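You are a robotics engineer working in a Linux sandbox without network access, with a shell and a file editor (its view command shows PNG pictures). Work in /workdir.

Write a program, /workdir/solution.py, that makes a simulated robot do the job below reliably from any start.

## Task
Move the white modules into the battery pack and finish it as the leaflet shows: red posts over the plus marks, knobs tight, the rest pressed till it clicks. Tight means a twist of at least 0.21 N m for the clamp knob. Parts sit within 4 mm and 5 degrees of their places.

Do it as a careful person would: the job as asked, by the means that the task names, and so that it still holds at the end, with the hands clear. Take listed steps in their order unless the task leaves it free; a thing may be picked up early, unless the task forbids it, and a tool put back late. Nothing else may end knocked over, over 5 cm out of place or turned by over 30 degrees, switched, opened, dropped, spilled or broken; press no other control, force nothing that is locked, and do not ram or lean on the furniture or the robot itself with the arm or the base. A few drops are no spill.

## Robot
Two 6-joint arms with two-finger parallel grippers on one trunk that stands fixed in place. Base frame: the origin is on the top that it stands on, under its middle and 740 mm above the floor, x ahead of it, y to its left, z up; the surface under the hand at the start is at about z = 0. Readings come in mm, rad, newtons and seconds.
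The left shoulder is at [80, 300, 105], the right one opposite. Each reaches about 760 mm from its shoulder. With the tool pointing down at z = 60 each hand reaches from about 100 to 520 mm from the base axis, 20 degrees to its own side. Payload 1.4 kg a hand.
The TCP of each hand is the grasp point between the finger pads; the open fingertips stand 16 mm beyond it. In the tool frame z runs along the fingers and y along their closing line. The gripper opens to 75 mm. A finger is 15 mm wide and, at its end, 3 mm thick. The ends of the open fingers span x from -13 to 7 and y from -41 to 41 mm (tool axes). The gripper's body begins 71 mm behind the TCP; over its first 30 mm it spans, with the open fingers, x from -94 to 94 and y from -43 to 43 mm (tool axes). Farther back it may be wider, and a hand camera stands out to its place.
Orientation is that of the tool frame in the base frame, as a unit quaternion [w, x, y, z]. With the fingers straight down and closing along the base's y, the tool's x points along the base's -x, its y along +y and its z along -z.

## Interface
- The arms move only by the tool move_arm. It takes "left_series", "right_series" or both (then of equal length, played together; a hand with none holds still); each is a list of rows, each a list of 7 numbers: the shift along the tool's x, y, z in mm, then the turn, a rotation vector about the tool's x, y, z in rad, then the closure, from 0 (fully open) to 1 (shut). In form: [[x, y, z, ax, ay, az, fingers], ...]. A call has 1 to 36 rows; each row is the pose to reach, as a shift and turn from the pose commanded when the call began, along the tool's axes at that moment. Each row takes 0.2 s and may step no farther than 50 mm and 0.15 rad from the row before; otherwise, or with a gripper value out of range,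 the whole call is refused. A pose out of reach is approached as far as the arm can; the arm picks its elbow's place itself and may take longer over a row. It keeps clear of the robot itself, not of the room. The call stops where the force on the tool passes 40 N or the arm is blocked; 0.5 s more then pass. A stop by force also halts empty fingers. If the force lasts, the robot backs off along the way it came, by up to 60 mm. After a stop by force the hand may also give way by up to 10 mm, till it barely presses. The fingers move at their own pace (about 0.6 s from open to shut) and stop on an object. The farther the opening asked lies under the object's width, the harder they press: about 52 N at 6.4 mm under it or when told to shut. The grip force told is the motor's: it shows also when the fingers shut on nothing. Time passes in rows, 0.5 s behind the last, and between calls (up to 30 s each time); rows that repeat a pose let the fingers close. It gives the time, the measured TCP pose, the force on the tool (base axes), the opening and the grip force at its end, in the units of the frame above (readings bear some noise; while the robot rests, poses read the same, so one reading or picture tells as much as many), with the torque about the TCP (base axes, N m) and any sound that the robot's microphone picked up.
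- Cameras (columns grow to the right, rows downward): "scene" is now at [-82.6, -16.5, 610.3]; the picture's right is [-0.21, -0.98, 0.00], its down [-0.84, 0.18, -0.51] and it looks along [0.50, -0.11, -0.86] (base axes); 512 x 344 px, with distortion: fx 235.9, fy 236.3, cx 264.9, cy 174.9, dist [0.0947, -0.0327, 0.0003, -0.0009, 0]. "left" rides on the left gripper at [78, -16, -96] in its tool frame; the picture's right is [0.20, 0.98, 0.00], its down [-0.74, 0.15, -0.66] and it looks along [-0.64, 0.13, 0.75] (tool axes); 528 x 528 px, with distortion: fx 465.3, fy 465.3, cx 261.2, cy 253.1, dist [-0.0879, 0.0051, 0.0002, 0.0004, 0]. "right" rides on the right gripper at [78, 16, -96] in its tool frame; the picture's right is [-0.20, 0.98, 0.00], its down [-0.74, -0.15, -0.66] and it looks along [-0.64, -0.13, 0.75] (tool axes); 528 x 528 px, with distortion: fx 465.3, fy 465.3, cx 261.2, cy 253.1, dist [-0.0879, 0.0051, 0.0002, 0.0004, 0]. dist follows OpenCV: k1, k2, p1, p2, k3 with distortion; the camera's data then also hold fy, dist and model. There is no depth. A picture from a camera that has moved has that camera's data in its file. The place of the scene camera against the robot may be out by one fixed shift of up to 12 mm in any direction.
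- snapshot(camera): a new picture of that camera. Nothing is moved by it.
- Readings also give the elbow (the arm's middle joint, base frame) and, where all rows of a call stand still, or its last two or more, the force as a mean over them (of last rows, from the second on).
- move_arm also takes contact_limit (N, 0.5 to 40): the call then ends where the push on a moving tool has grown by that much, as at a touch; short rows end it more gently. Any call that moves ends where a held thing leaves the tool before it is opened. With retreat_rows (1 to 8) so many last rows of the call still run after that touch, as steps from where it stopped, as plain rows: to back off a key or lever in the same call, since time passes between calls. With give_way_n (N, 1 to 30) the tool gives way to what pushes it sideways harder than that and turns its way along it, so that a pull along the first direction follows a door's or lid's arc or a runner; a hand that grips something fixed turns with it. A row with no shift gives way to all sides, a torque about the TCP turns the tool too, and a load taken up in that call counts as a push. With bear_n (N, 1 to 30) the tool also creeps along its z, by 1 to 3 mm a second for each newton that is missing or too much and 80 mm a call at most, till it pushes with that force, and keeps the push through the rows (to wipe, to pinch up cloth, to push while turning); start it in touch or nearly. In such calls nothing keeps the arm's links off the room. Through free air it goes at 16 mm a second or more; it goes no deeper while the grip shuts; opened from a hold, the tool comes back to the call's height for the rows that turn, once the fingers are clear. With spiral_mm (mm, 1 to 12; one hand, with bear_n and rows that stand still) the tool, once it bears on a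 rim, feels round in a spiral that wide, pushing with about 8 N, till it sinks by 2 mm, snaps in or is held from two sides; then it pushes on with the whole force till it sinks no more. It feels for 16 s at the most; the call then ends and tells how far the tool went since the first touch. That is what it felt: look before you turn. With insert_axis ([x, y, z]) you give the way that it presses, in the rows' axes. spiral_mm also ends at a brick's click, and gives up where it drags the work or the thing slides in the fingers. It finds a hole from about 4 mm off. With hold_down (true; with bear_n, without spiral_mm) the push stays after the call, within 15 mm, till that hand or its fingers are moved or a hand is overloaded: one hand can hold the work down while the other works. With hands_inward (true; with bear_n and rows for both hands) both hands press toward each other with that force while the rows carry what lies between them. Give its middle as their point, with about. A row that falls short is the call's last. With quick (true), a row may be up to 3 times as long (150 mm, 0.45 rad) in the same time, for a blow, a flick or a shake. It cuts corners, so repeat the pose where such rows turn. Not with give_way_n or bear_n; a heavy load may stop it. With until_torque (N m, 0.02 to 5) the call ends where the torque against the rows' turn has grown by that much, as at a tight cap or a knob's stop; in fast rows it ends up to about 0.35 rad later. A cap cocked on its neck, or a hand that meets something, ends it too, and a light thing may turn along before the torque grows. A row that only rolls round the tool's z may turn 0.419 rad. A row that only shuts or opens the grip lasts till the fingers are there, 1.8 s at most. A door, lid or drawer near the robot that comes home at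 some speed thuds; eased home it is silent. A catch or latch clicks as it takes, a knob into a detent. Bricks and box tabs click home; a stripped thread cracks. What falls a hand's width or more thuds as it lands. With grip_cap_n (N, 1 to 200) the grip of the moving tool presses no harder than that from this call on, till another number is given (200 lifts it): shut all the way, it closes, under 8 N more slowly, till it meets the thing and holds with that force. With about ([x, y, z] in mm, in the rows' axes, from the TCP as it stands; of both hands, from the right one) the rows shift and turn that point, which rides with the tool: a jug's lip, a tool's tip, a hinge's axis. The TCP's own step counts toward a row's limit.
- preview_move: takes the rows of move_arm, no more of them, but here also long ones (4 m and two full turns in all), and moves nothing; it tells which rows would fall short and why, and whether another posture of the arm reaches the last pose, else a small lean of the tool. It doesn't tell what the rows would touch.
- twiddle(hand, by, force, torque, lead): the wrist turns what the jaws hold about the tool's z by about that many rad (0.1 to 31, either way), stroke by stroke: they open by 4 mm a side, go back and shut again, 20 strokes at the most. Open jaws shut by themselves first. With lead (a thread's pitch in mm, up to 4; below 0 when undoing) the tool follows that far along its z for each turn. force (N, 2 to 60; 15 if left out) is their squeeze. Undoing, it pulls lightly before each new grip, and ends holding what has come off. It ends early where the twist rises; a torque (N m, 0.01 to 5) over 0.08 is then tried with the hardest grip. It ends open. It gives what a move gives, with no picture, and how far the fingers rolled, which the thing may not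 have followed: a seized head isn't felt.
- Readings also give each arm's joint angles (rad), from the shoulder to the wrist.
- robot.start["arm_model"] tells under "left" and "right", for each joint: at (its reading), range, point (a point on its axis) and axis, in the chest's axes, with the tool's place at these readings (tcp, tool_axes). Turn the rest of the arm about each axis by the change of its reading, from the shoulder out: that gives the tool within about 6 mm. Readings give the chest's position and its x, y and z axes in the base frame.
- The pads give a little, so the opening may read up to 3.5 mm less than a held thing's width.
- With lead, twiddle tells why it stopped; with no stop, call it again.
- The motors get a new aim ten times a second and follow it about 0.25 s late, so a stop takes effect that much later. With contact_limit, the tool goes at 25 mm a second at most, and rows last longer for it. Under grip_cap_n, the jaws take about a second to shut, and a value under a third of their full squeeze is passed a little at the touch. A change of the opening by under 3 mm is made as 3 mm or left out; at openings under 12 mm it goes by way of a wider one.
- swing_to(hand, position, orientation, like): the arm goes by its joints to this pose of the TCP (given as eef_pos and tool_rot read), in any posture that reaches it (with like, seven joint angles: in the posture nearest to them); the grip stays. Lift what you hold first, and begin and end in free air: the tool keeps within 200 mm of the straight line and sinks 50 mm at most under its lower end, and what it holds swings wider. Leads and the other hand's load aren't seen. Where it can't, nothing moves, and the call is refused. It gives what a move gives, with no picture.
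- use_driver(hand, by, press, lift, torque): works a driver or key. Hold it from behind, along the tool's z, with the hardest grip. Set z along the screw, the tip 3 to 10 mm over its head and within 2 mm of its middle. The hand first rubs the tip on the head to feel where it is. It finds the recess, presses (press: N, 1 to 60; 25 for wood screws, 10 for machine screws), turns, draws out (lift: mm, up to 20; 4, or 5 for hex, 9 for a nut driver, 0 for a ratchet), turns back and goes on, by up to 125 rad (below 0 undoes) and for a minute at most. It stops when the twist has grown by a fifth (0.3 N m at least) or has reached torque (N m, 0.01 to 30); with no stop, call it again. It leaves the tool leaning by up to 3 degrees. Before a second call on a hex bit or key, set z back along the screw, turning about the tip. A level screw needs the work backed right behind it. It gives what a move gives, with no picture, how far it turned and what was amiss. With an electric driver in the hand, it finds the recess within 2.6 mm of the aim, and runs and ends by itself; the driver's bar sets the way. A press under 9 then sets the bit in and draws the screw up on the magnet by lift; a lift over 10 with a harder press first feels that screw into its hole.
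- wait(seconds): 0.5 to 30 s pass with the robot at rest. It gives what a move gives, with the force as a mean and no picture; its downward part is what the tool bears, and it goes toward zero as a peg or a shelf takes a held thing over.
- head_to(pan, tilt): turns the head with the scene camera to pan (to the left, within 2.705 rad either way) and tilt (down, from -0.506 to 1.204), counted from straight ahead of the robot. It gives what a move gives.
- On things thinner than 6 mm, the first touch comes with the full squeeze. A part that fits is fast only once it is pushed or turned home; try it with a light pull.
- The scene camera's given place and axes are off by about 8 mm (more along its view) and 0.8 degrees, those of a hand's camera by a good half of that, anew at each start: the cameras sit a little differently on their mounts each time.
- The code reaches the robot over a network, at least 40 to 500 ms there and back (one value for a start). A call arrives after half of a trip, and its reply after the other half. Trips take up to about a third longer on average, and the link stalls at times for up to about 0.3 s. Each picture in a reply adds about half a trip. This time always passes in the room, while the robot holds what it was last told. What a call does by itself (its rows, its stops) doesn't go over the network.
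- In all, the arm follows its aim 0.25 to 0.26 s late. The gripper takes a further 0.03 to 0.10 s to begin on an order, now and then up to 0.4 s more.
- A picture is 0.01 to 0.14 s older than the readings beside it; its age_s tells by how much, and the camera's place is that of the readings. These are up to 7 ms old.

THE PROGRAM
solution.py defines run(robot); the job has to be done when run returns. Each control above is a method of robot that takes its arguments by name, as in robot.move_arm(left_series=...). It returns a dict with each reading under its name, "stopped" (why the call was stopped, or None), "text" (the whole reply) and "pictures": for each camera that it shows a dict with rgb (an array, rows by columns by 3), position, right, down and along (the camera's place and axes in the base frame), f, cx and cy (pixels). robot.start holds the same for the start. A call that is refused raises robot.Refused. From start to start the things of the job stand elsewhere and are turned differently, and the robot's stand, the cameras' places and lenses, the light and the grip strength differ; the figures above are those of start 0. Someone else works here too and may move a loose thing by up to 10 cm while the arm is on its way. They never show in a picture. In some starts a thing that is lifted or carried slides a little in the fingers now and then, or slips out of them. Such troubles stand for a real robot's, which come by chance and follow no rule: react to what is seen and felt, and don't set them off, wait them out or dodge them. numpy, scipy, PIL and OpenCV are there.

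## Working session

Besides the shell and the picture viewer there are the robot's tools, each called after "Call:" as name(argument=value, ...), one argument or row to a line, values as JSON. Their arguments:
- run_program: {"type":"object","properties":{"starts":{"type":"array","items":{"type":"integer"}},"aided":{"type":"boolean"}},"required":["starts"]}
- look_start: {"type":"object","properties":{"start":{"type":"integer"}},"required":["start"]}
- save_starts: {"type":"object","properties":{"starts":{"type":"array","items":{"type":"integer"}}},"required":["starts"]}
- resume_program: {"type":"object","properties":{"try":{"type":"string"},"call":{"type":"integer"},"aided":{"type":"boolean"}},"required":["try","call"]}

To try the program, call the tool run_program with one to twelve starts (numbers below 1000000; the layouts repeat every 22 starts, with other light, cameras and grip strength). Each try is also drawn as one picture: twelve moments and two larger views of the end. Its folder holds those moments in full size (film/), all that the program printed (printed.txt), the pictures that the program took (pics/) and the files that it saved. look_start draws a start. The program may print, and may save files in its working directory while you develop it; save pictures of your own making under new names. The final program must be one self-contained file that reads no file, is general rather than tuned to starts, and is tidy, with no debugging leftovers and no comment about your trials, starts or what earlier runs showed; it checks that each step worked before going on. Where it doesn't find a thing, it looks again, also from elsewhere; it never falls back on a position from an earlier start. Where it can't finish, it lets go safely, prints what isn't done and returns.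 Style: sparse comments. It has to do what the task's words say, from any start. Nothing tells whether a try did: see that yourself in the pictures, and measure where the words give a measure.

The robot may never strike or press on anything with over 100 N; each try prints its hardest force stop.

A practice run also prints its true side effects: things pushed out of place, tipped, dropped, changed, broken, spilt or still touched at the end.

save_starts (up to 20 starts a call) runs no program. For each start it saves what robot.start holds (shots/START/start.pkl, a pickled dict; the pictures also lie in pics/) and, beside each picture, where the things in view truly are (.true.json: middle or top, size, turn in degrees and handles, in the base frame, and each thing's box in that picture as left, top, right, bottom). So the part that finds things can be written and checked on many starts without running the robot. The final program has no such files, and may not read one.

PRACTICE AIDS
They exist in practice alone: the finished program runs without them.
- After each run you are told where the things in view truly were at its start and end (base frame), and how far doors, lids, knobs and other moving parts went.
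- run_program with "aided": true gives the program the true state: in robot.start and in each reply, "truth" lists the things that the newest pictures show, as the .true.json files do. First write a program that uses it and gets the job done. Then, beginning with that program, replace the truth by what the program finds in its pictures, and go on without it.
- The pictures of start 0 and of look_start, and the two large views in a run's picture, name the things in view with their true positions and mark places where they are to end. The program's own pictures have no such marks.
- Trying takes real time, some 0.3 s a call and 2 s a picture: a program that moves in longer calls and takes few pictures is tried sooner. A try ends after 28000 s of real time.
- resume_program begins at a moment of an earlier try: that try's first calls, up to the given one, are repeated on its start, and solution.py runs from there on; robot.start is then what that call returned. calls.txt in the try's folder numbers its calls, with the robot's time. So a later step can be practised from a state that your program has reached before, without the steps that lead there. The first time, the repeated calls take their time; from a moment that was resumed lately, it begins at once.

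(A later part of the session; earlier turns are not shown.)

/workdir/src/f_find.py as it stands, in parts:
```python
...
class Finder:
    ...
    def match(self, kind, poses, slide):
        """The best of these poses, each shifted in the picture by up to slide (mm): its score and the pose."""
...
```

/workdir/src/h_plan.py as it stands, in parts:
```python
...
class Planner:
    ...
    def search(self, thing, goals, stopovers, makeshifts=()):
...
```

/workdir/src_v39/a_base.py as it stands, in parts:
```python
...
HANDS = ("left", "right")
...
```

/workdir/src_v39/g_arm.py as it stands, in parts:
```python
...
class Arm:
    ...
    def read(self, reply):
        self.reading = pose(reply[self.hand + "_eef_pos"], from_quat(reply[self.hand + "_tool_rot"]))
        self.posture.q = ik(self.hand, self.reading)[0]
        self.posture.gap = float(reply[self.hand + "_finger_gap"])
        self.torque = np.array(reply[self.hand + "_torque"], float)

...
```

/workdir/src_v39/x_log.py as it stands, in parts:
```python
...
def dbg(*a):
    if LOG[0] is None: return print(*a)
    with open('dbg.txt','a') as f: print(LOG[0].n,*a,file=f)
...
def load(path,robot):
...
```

View /workdir/runs/045_start111/film.png

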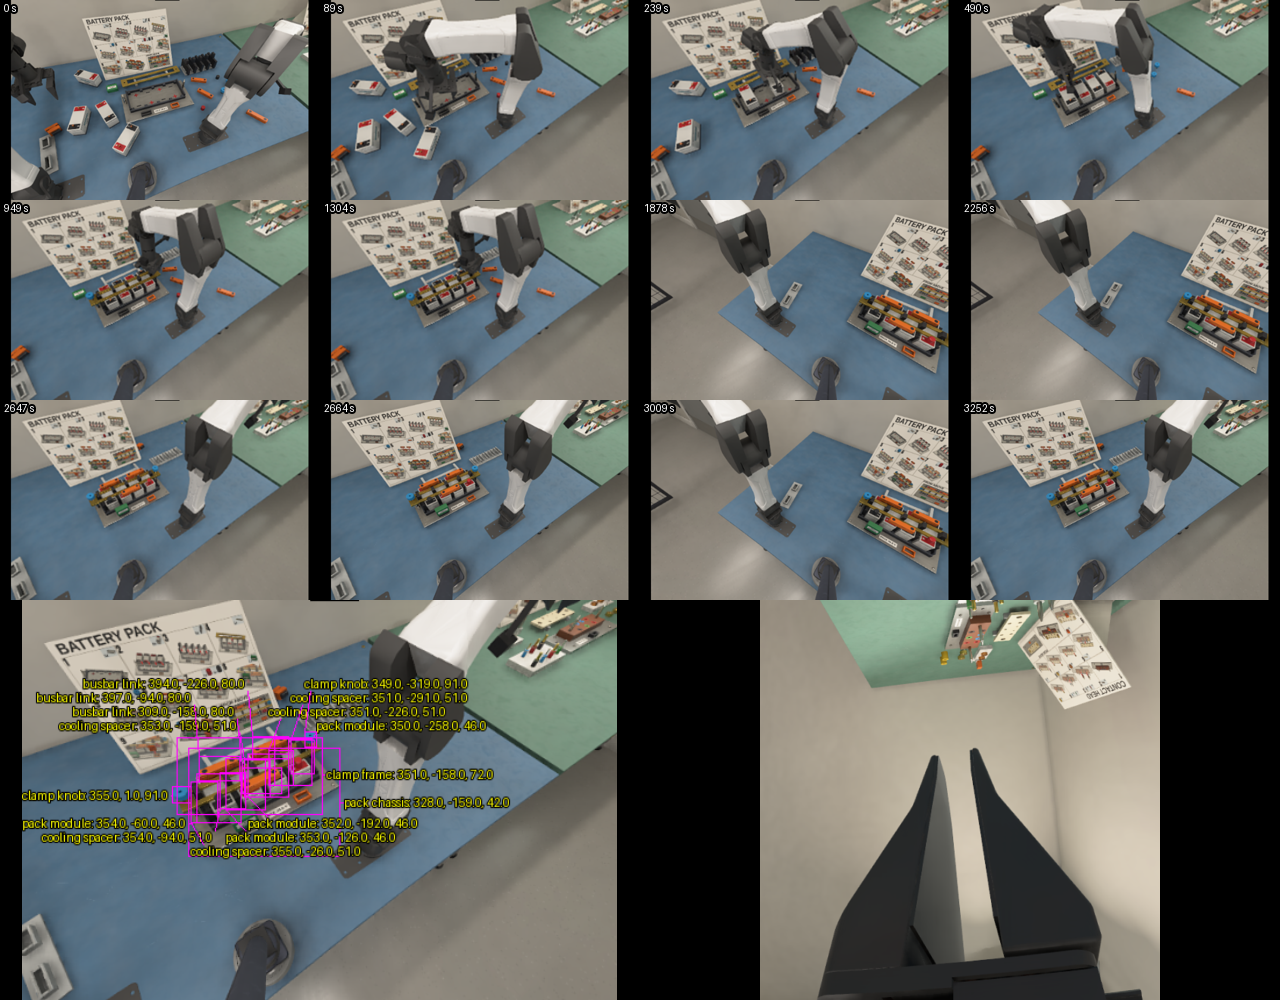

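```bash
cd /workdir; export OMP_NUM_THREADS=1 OPENBLAS_NUM_THREADS=1; cat pv.py; cat t77.py; cat t60.py; ls runs/045_start111 | head -80 | tr '\n' ' '; python t60.py 045_start107 741 | tail -22
```

```text
import sys,cv2,numpy as np,os,glob
# pv.py RUNDIR-suffix a b [cols scale]
d='runs/'+sys.argv[1];a,b=int(sys.argv[2]),int(sys.argv[3])
cols=int(sys.argv[4]) if len(sys.argv)>4 else 3;scale=float(sys.argv[5]) if len(sys.argv)>5 else 0.8
P=sorted(glob.glob(d+'/pics/*.png'),key=lambda p:int(os.path.basename(p).split('_')[0]))
C=[int(l.split()[0]) for l in open(d+'/calls.txt') if 'snapshot' in l]
n=min(len(P),len(C));name=dict(zip(P[-n:],C[-n:]));P=[p for p in P if a<=name.get(p,-1)<=b]
ims=[]
for f in P:
    im=cv2.imread(f)
    if im.shape[0]==im.shape[1]: im=im[::-1,::-1].copy()
    im=(255*(im/255)**0.8).astype(np.uint8)
    im=cv2.resize(im,None,fx=scale,fy=scale,interpolation=cv2.INTER_CUBIC if scale>1 else cv2.INTER_AREA)
    cv2.putText(im,'%d %s'%(name[f],os.path.basename(f)[:-4]),(3,14),0,0.5,(0,255,255),1)
    ims.append(im)
H=max(i.shape[0] for i in ims);W=max(i.shape[1] for i in ims)
ims=[cv2.copyMakeBorder(i,0,H-i.shape[0],0,W-i.shape[1],cv2.BORDER_CONSTANT) for i in ims]
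while len(ims)%cols: ims.append(np.zeros_like(ims[0]))
cv2.imwrite('v/m.png',np.vstack([np.hstack(ims[i:i+cols]) for i in range(0,len(ims),cols)]))
import sys;B=sys.argv[1:];sys.argv=['x']
exec(open('rp.py').read())
job=load('runs/%s/ck_%s.pkl'%tuple(B[:2]),None);kind=globals()[B[2]];P=job.planner
seats=[s for st in job.steps for s in st if s.kind is kind and not s.thing]
for t in job.world.all(kind):
    if not t.loose: continue
    print(t,t.T[:3,3],t.fallen)
    M=P.makeshifts(t,100);print(len(M),'makeshifts')
    G=kind.grasps+kind.makeshifts+kind.rightings
    tools=np.array([t.T@g.entry for g in G]).reshape(1,-1,4,4)
    print('margins',[np.round(np.sort(P.margin(h,tools[0]))[-3:],2) for h in HANDS],'finite',np.isfinite(P.costs(tools,G,[12],LEAST_MARGIN)).sum(-1))
    print([(h,round(math.acos(-(t.T@g.T)[2,2])/DEG)) for h,g in P.possible(t,G)])
    r=job.route(t,seats);print(r and (r[0],r[1],r[3].pose()[:3,3]))
import sys;B=sys.argv[1:];sys.argv=['x']
exec(open('rp.py').read())
job=load('runs/%s/ck_%s.pkl'%tuple(B[:2]),None)
for t in job.world.things: print(t.kind.name,t.T[:3,3],'%.0f'%(heading(t.T)/DEG),'z',t.T[:3,2],t.hand,t.loose)
calls.txt ck_0.pkl ck_103.pkl ck_106.pkl ck_120.pkl ck_135.pkl ck_146.pkl ck_155.pkl ck_167.pkl ck_181.pkl ck_190.pkl ck_203.pkl ck_213.pkl ck_226.pkl ck_237.pkl ck_248.pkl ck_258.pkl ck_269.pkl ck_279.pkl ck_290.pkl ck_299.pkl ck_318.pkl ck_327.pkl ck_341.pkl ck_352.pkl ck_366.pkl ck_41.pkl ck_416.pkl ck_489.pkl ck_518.pkl ck_52.pkl ck_528.pkl ck_544.pkl ck_554.pkl ck_568.pkl ck_577.pkl ck_593.pkl ck_603.pkl ck_615.pkl ck_625.pkl ck_638.pkl ck_651.pkl ck_66.pkl ck_663.pkl ck_673.pkl ck_682.pkl ck_689.pkl ck_699.pkl ck_703.pkl ck_77.pkl ck_789.pkl ck_873.pkl ck_92.pkl ck_956.pkl ck_end.pkl dbg.txt film film.png lags.pkl log.pkl pics printed.txt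 solution.py cooling spacer [257.25 236.52   8.92] 50 z [-0. -0.  1.] None False
cooling spacer [263.82 104.96   8.98] 24 z [-0. -0.  1.] None False
cooling spacer [251.48 368.64   8.51] -142 z [-0.  0.  1.] None False
cooling spacer [260.78 170.78   8.83] -73 z [-0. -0.  1.] None False
spacer rack [372.83 -74.78  -0.13] -170 z [-0.  0.  1.] None False
module [253.08 335.8   10.43] -13 z [-0.  0.  1.] None False
clamp frame [258.76 236.81  67.03] 101 z [0. 0. 1.] None False
frame rest [394.75 240.76  -0.34] -109 z [-0.  0.  1.] None False
module [262.8  137.92  10.76] 160 z [-0.  0.  1.] None False
leaflet [470. 288.   0.] 0 z [0. 0. 1.] None False
clamp knob [264.38  77.11  75.54] -38 z [-0. -0.  1.] None False
black cap [210.16 334.34  70.13] -39 z [0. 0. 1.] None False
busbar link [303.42 172.97  70.97] -127 z [ 0. -0.  1.] None False
clamp knob [250.1  397.07  75.31] 39 z [-0. -0.  1.] None False
busbar link [297.28 304.95  70.72] 145 z [0.01 0.   1.  ] None False
busbar link [214.14 234.92  70.7 ] -36 z [0.01 0.01 1.  ] None False
red cap [219.53 136.28  70.58] -166 z [-0.  0.  1.] None False
module [256.73 270.29  10.58] 135 z [-0.  0.  1.] None False
service plug [299.93 753.59  15.56] -110 z [-0.92  0.34 -0.17] None True
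cell monitor [194.1  572.44  10.54] 11 z [-0.18  0.98 -0.01] None True
plug stand [186.86 732.87   0.17] 41 z [-0. -0.  1.] None False
module [259.56 203.7   10.66] -16 z [-0.  0.  1.] None False
```

```bash
cd /workdir; export OMP_NUM_THREADS=1 OPENBLAS_NUM_THREADS=1; python t77.py 045_start107 741 MONITOR; cat > t86.py <<'E'
import sys;B=sys.argv[1:];sys.argv=['x']
exec(open('rp.py').read())
_,calls=pickle.load(open('runs/%s/log.pkl'%B[0],'rb'))
for k in range(int(B[1]),int(B[2])):
    n,kw,r,_=calls[k]
    for h in HANDS:
        if h+'_series' in kw or kw.get('hand')==h: print(k+1,n,h,len(kw.get(h+'_series',[])),r[h+'_eef_pos'],np.round(r[h+'_joint angles'],2).tolist(),r[h+'_finger_gap'],r['stopped'])
E
python t86.py 045_start111 680 706; python t60.py 045_start111 699 | tail -22; python pv.py 045_start111 686 700 3 0.8
```

```text
cell monitor [194.1  572.44  10.54] False
100 makeshifts
margins [array([0.84, 0.84, 0.84]), array([-1.27, -1.27, -1.27])] finite [[58  0]]
[('left', 1), ('left', 5), ('left', 7), ('left', 11), ('left', 17), ('left', 23), ('left', 13), ('left', 29), ('left', 1), ('left', 1), ('left', 9), ('left', 9), ('left', 11), ('left', 19), ('left', 19), ('left', 11), ('left', 29), ('left', 29), ('left', 1), ('left', 1), ('left', 1), ('left', 10), ('left', 10), ('left', 10), ('left', 10), ('left', 10), ('left', 10), ('left', 35), ('left', 20), ('left', 20), ('left', 20), ('left', 20), ('left', 39), ('left', 39), ('left', 19), ('left', 20), ('left', 42), ('left', 10), ('left', 20), ('left', 30), ('left', 30), ('left', 30), ('left', 30), ('left', 30), ('left', 30), ('left', 20), ('left', 20), ('left', 10), ('left', 20), ('left', 40), ('left', 40), ('left', 40), ('left', 10), ('left', 1), ('left', 21), ('left', 1), ('left', 30), ('left', 1)]
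None
681 move_arm left 1 [144.3, -26.4, 32.1] [1.43, 0.36, 0.0, 1.76, 1.03, 1.54, -1.23] 61.9 None
682 move_arm left 9 [145.2, -25.9, 70.7] [1.43, 0.33, 0.0, 1.66, 1.17, 1.54, -1.23] 61.9 None
683 move_arm left 36 [307.1, 415.2, 374.5] [-0.35, -0.24, 0.0, 1.16, 1.35, 1.6, -0.44] 61.9 None
684 move_arm left 17 [130.5, 624.5, 374.8] [-1.35, -0.05, 0.0, 1.0, 1.3, 1.59, 0.0] 61.9 None
685 move_arm right 36 [92.0, -80.0, 120.8] [1.83, -0.51, 0.0, 2.33, 0.98, 2.35, 1.23] 67.7 None
686 move_arm right 6 [93.2, -87.9, 71.9] [1.85, -0.35, 0.0, 2.41, 0.93, 2.37, 1.26] 67.7 None
688 move_arm right 7 [119.5, -71.4, 39.6] [1.67, -0.31, 0.0, 2.52, 0.61, 2.29, 1.04] 67.7 None
689 move_arm right 18 [119.6, -72.1, 135.2] [1.67, -0.39, 0.0, 2.18, 1.03, 2.29, 1.03] 67.7 None
690 move_arm right 8 [97.0, -89.2, 69.2] [1.81, -0.37, 0.0, 2.42, 0.9, 2.34, 1.22] 67.7 None
692 move_arm right 7 [118.6, -70.9, 40.0] [1.67, -0.31, 0.0, 2.52, 0.61, 2.3, 1.03] 67.7 None
694 move_arm right 9 [140.5, -60.4, 13.0] [1.56, -0.22, 0.0, 2.58, 0.38, 2.24, 0.9] 67.7 None
696 move_arm right 6 [139.8, -60.2, 11.7] [1.56, -0.21, 0.0, 2.58, 0.38, 2.25, 0.9] 67.7 None
697 move_arm right 1 [139.7, -60.2, 11.8] [1.56, -0.21, 0.0, 2.58, 0.38, 2.24, 0.9] 47.3 None
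698 move_arm right 6 [140.0, -59.8, 32.2] [1.56, -0.26, 0.0, 2.52, 0.49, 2.24, 0.9] 47.3 None
700 move_arm right 36 [348.1, -291.8, 307.2] [-0.11, -0.32, 0.0, 1.52, 1.24, 1.58, 1.2] 47.0 None
701 move_arm right 36 [260.0, -505.3, 310.4] [-0.95, -0.34, 0.0, 1.53, 1.25, 1.57, 1.36] 0.0 stopped in row 10 (right hand): the held thing left the tool; the commanded pose is now the measured one
702 swing_to right 0 [259.9, -505.6, 310.4] [-0.95, -0.35, 0.0, 1.53, 1.25, 1.58, 1.36] 0.0 None
703 move_arm right 1 [259.8, -505.6, 310.5] [-0.95, -0.35, 0.0, 1.53, 1.25, 1.58, 1.36] 12.0 None
704 move_arm right 19 [180.2, -435.3, 158.4] [-0.84, -0.37, 0.0, 1.98, 1.32, 1.61, 0.13] 12.0 None
706 move_arm right 13 [115.8, -405.8, 125.9] [-1.13, -0.57, 0.0, 2.21, 1.42, 1.33, -0.9] 12.0 None
cooling spacer [ 365.53 -288.06    9.01] 164 z [-0.  0.  1.] None False
cooling spacer [ 365.15 -222.51    8.77] 94 z [-0.  0.  1.] None False
cooling spacer [ 365.66 -155.6     8.71] 174 z [-0.  0.  1.] None False
cooling spacer [366.81 -90.38   8.62] 170 z [-0.  0.  1.] None False
spacer rack [ 502.63 -482.16    0.06] -164 z [-0.  0.  1.] None False
module [365.99 -57.09  10.55] 64 z [-0.  0.  1.] None False
module [ 366.17 -122.79   10.57] -114 z [-0.  0.  1.] None False
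module [ 365.97 -188.66   10.66] -36 z [-0.  0.  1.] None False
clamp frame [ 364.23 -154.83   67.21] 150 z [-0.  0.  1.] None False
frame rest [ 508.84 -176.39   -0.24] -126 z [-0.01  0.    1.  ] None False
busbar link [408.94 -90.04  70.91] -62 z [0. 0. 1.] None False
busbar link [ 408.19 -222.02   70.98] -101 z [-0.01  0.    1.  ] None False
red cap [ 322.1  -254.43   70.49] 64 z [-0.  0.  1.] None False
cell monitor [271.32 -79.86  12.47] 54 z [ 0. -0.  1.] None False
leaflet [ 570. -136.    0.] 0 z [0. 0. 1.] None False
plug stand [229.88 327.87   0.04] -80 z [ 0. -0.  1.] None False
clamp knob [ 364.3  -316.17   75.6 ] 88 z [-0.  0.  1.] None False
clamp knob [366.47   4.64  75.  ] 119 z [-0. -0.  1.] None False
black cap [323.39 -56.43  70.37] -27 z [0. 0. 1.] None False
service plug [-35.25  -0.03  40.31] -90 z [ 0.8 -0.  -0.6] right True
busbar link [ 322.15 -155.3    70.76] 91 z [0.01 0.   1.  ] None False
module [ 364.56 -255.05   10.73] -92 z [-0.  0.  1.] None False
```

View /workdir/v/m.png

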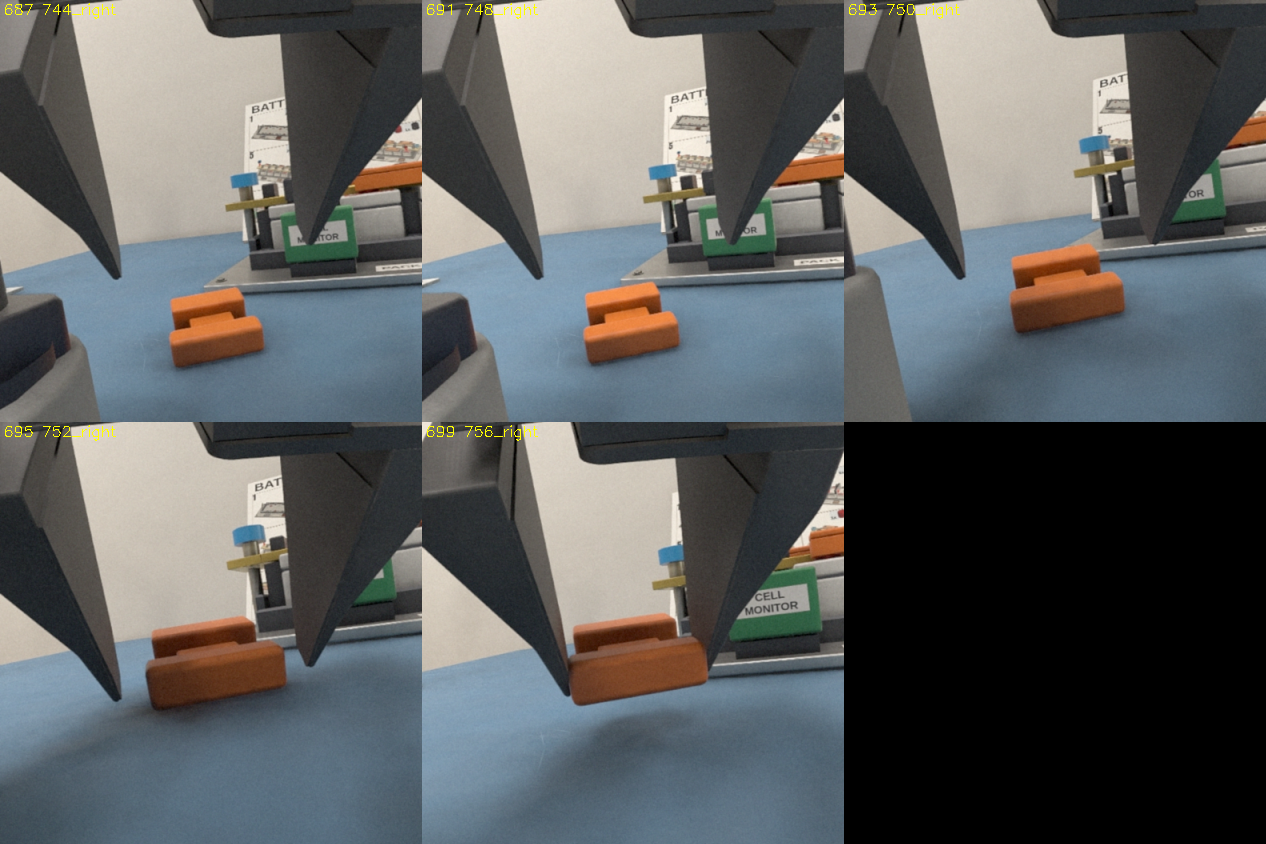

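```bash
cd /workdir; cat > t87.py <<'E'
import glob,re,sys
for d in sorted(glob.glob('runs/0[2-9]*_start*')):
    if int(d[5:8])<int(sys.argv[1]): continue
    try: L=open(d+'/dbg.txt').read().split('\n')
    except: continue
    out=[];on=False;last=''
    for l in L:
        m=re.match(r'\d+ pick (cell monitor|service plug) (\w)\w+ lean (\d+) gap (\d+)',l)
        if m:
            on=True
            if m[1]!=last: out.append('| '+m[1].split()[1][:4]);last=m[1]
            out.append(m[2].upper()+m[3]+('*' if 'MAKESH' in l else ''))
        if not on: continue
        m=re.search(r'at grasp .* gap ([\d.]+) ([\d.]+)',l)
        if m: out[-1]+='w%d'%float(m[2])
        m=re.match(r'\d+ put (cell monitor|service plug) (None|\[.*?\]) lean (\d+) \[(.*)\]',l)
        if m:
            z=float(m[4].split()[2]);out.append('>'+('S' if m[2]!='None' else 'u' if z<1 else 's' if z<8 else 't')+m[3])
        if ' over ' in l and out[-1].startswith('>S'): out[-1]+='.'
        if 'proud' in l: out.append('P')
        if 'TROUBLE' in l: out.append('!'+''.join(w[0] for w in l.split()[2:][-4:]))
    if out: print(d[5:].replace('_start',':'),' '.join(out)[:190])
E
python t87.py 26
```

```text
029:22 | moni L31w56 >t34 L42 !rtcm L43w56 >u49 R0w21 >S1 !ntmo L1* !rtcm R22* !nwiw L1*w49 >t1 L42 !rtcm L43w56 >u42 R6w56 >S6. | plug L1 !rtsp L42 !nwiw !wfwr !wfwr !wfwr !wfwr !wfwr !wfwr !wfwr
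029:24 | moni L42w56 >u50 L10 !nwiw R42w56 >u43 L0w21 >S0. | plug L1w42 >t7 R48w42 >S41 !aihu >u41 L0w16 >S1.
029:3 | moni L30*w56 >t30 R42w56 >S51. | plug L3w42 >t6 L48w42 >S41.
029:36 | moni L40*w56 >u52 L0w21 >S1. | plug L23w42 >t20 R48 !aihu R42w42 >S47 !aihu >S47 !aihu >t43 R42w42 >S48 !aihu >S48 !aihu >t42 R42w42 >S48 !aihu >S48 !aihu >t42 R42w42 >S48 !aihu >S48 !aihu
032:20 | moni L36w56 >S57. | plug L11w42 >t12 L42w42 >S48..........
032:21 | moni L1w56 >t1 L36w56 >s55 L12w56 >S12. | plug L46*w42 !tltt L38w42 >t30 L36w47 >S55. !siip L12w16 >S1.
032:44 | moni L31w56 >t34 L36w56 >t33 L36w56 >u56 R0w21 >S1. | plug L41w47 >s47 L20w16 >S20.......... !dngi >s20 L30w16 >S30.
034:47 | moni L40*w56 >t41 R42w56 >S49.... P | plug L8w42 >t0 R42w42 >S48. !fats >t41 L48w42 >S41.
034:48 | moni L46w56 >s41 !dngi >s42 !dngi >u42 L0w56 >S0. | plug L36w47 >S55.
034:51 | moni L1w56 >t1 L36w56 >u55 L0w56 >S1. | plug L44w42 >t41 L48w42 >u42 L0w16 >S2.
034:52 | moni L6w56 >t6 L42w56 >S43. | plug L1w42 >t0 L42w42 >S45.
034:53 | moni L30*w56 >t30 L36w56 >S57. | plug L2w42 >t6 R42w42 >S46. !fats >t42 L43w42 >t37 L42w42 >S45. P
035:59 | moni L1w56 >t0 L36w56 >s56 L8w21 >S9. !wfwr !wfwr !wfwr !wfwr
035:62 | moni L0w56 >t0 R42w56 >S46.... | plug L2w42 >t6 L48w42 >s41 L30w16 >S31....
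035:68 | moni L41w56 >u49 !aihu L0w21 >S1. | plug L4w42 >t0 L36w47 >S55.. P P !siip L4w16 >S0.
035:80 | moni L40*w56 >u49 L0w21 >S0. | plug L46w42 >u41 L0w16 >S0.
036:101 | moni L45w56 >u41 L0w21 >S0. | plug L23w42 >t24 R42w42 >S47.
036:103 | moni L1w56 >t0 L36w56 >s54 L8w21 >S8. | plug L40*w42 >t47 R48 !rtsp L4w42 >t7 L48 !rtsp L4w42 >t7 L36 !rtsp L5w42 >t6 R48w42 >u40 L0w16 >S0.
036:89 | moni L42w56 >S41.. | plug L10w42 >t9 R48 !rtsp L3w42 >t7 R48 !rtsp L4w42 >t7 R48w42 >t38 R48w42 >u41 R0w16 >S1.
036:94 | moni L41w56 >t41 L36w56 >s57 L0w56 >u0 L0w21 >S1. | plug L3w42 >t7 L36 !rtsp L1w42 >t11 L48 !rtsp L9w42 >t1 L36 !aihu L4w42 >t6 L36 !rtsp L5w42 >t6 L48w42 >u41 L0w16 >S1.
036:98 | moni L36w56 >s56 L12w56 >s12 L16w21 >S17. | plug L29w42 >t30 L48 !rtsp L4w42 >t7 L48 !rtsp L10w42 >t1 L48 !rtsp L10w42 >t1 L48 !rtsp L4w42 >t5 L48w42 >s40 L10w16 >S10.
037:10 | moni L42w56 >s50 L0w56 >S1 !fd L42w56 >s39 L0w56 >S0.......... !dngi >s1 L18w56 >S16. | plug L30w42 >t20 L38w47 >s61 !fd L48 !nwiw L45w47 >s56 L10w16 >S10.
037:26 | moni L46w56 >s42 !fd L42w56 >s44 L0w21 >S0. | plug L36w47 >S55..
037:30 | moni R0w56 >t0 !fd L1w56 >t1 L42w56 >S47 !lats >s54 L6w56 >S6. | plug L44w42 >S43 !fd L44w42 >S45.......... P
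037:38 | moni L42w56 >u49 !fd L37w56 >s54 L0w21 >S1. | plug L45w47 >S49.
039:104 | moni L42w56 >t40 !sitf >u38 L0w21 >S1. | plug L46w47 >S53.
039:106 | moni L1w56 >t0 L36 !lats L37 !lats L37 !lats L1w56 >t1 L36 !rtcm L36 !rtcm L42w56 >S45... P | plug L3w42 >t1 L46w47 >s53 L30w16 >S30...
039:108 | moni L36w56 >S56. | plug L10w42 >t2 L50w42 >S48.
039:109 | moni L1w56 >t1 L36w56 >s56 L12w56 >S12. | plug L38*w47 >t37 L40 !rtsp L37w47 >t35 L36 !lats L37 !lats L11w42 >t11 L40w47 >S60. P
039:110 | moni L30w56 >t33 L36w56 >u55 R0w21 >S1. | plug L44w47 >s43 L20w16 >S20.......
045:111 | moni L42*w56 >S47. | plug L14w42 >t9 R46 !rats R46w47 >u53 !tltt !wfwr !wfwr !wfwr !wfwr
045:112 | moni L42w56 >u49 L0w21 >S1. | plug L2w42 >t1 L40w47 >S61......... !sitf >t31 L36w47 >t34 L36w47 >t35 L36w47 >t35 L36w47 >t35 L36w47 >t34 L36w47 >t34 L36w47 >t34 L36w47 >t35 L36w47 >t34 L36
045:113 | moni L40*w56 >t41 R42w56 >S48.... P | plug L47w47 >S46.
045:114 | moni L46w56 >s42 L0w21 >S1. | plug L35w47 >S57.
045:115 | moni L36w56 >s55 L0w21 >S1. | plug L1w42 >t2 L50w42 >S49 !sitf >t48 !sitf >s44 L10w16 >S11. P P !siip R3w16 >S1.
```

```bash
cd /workdir; python pv.py 045_start111 704 745 5 0.5
```

```text
(no output)
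```

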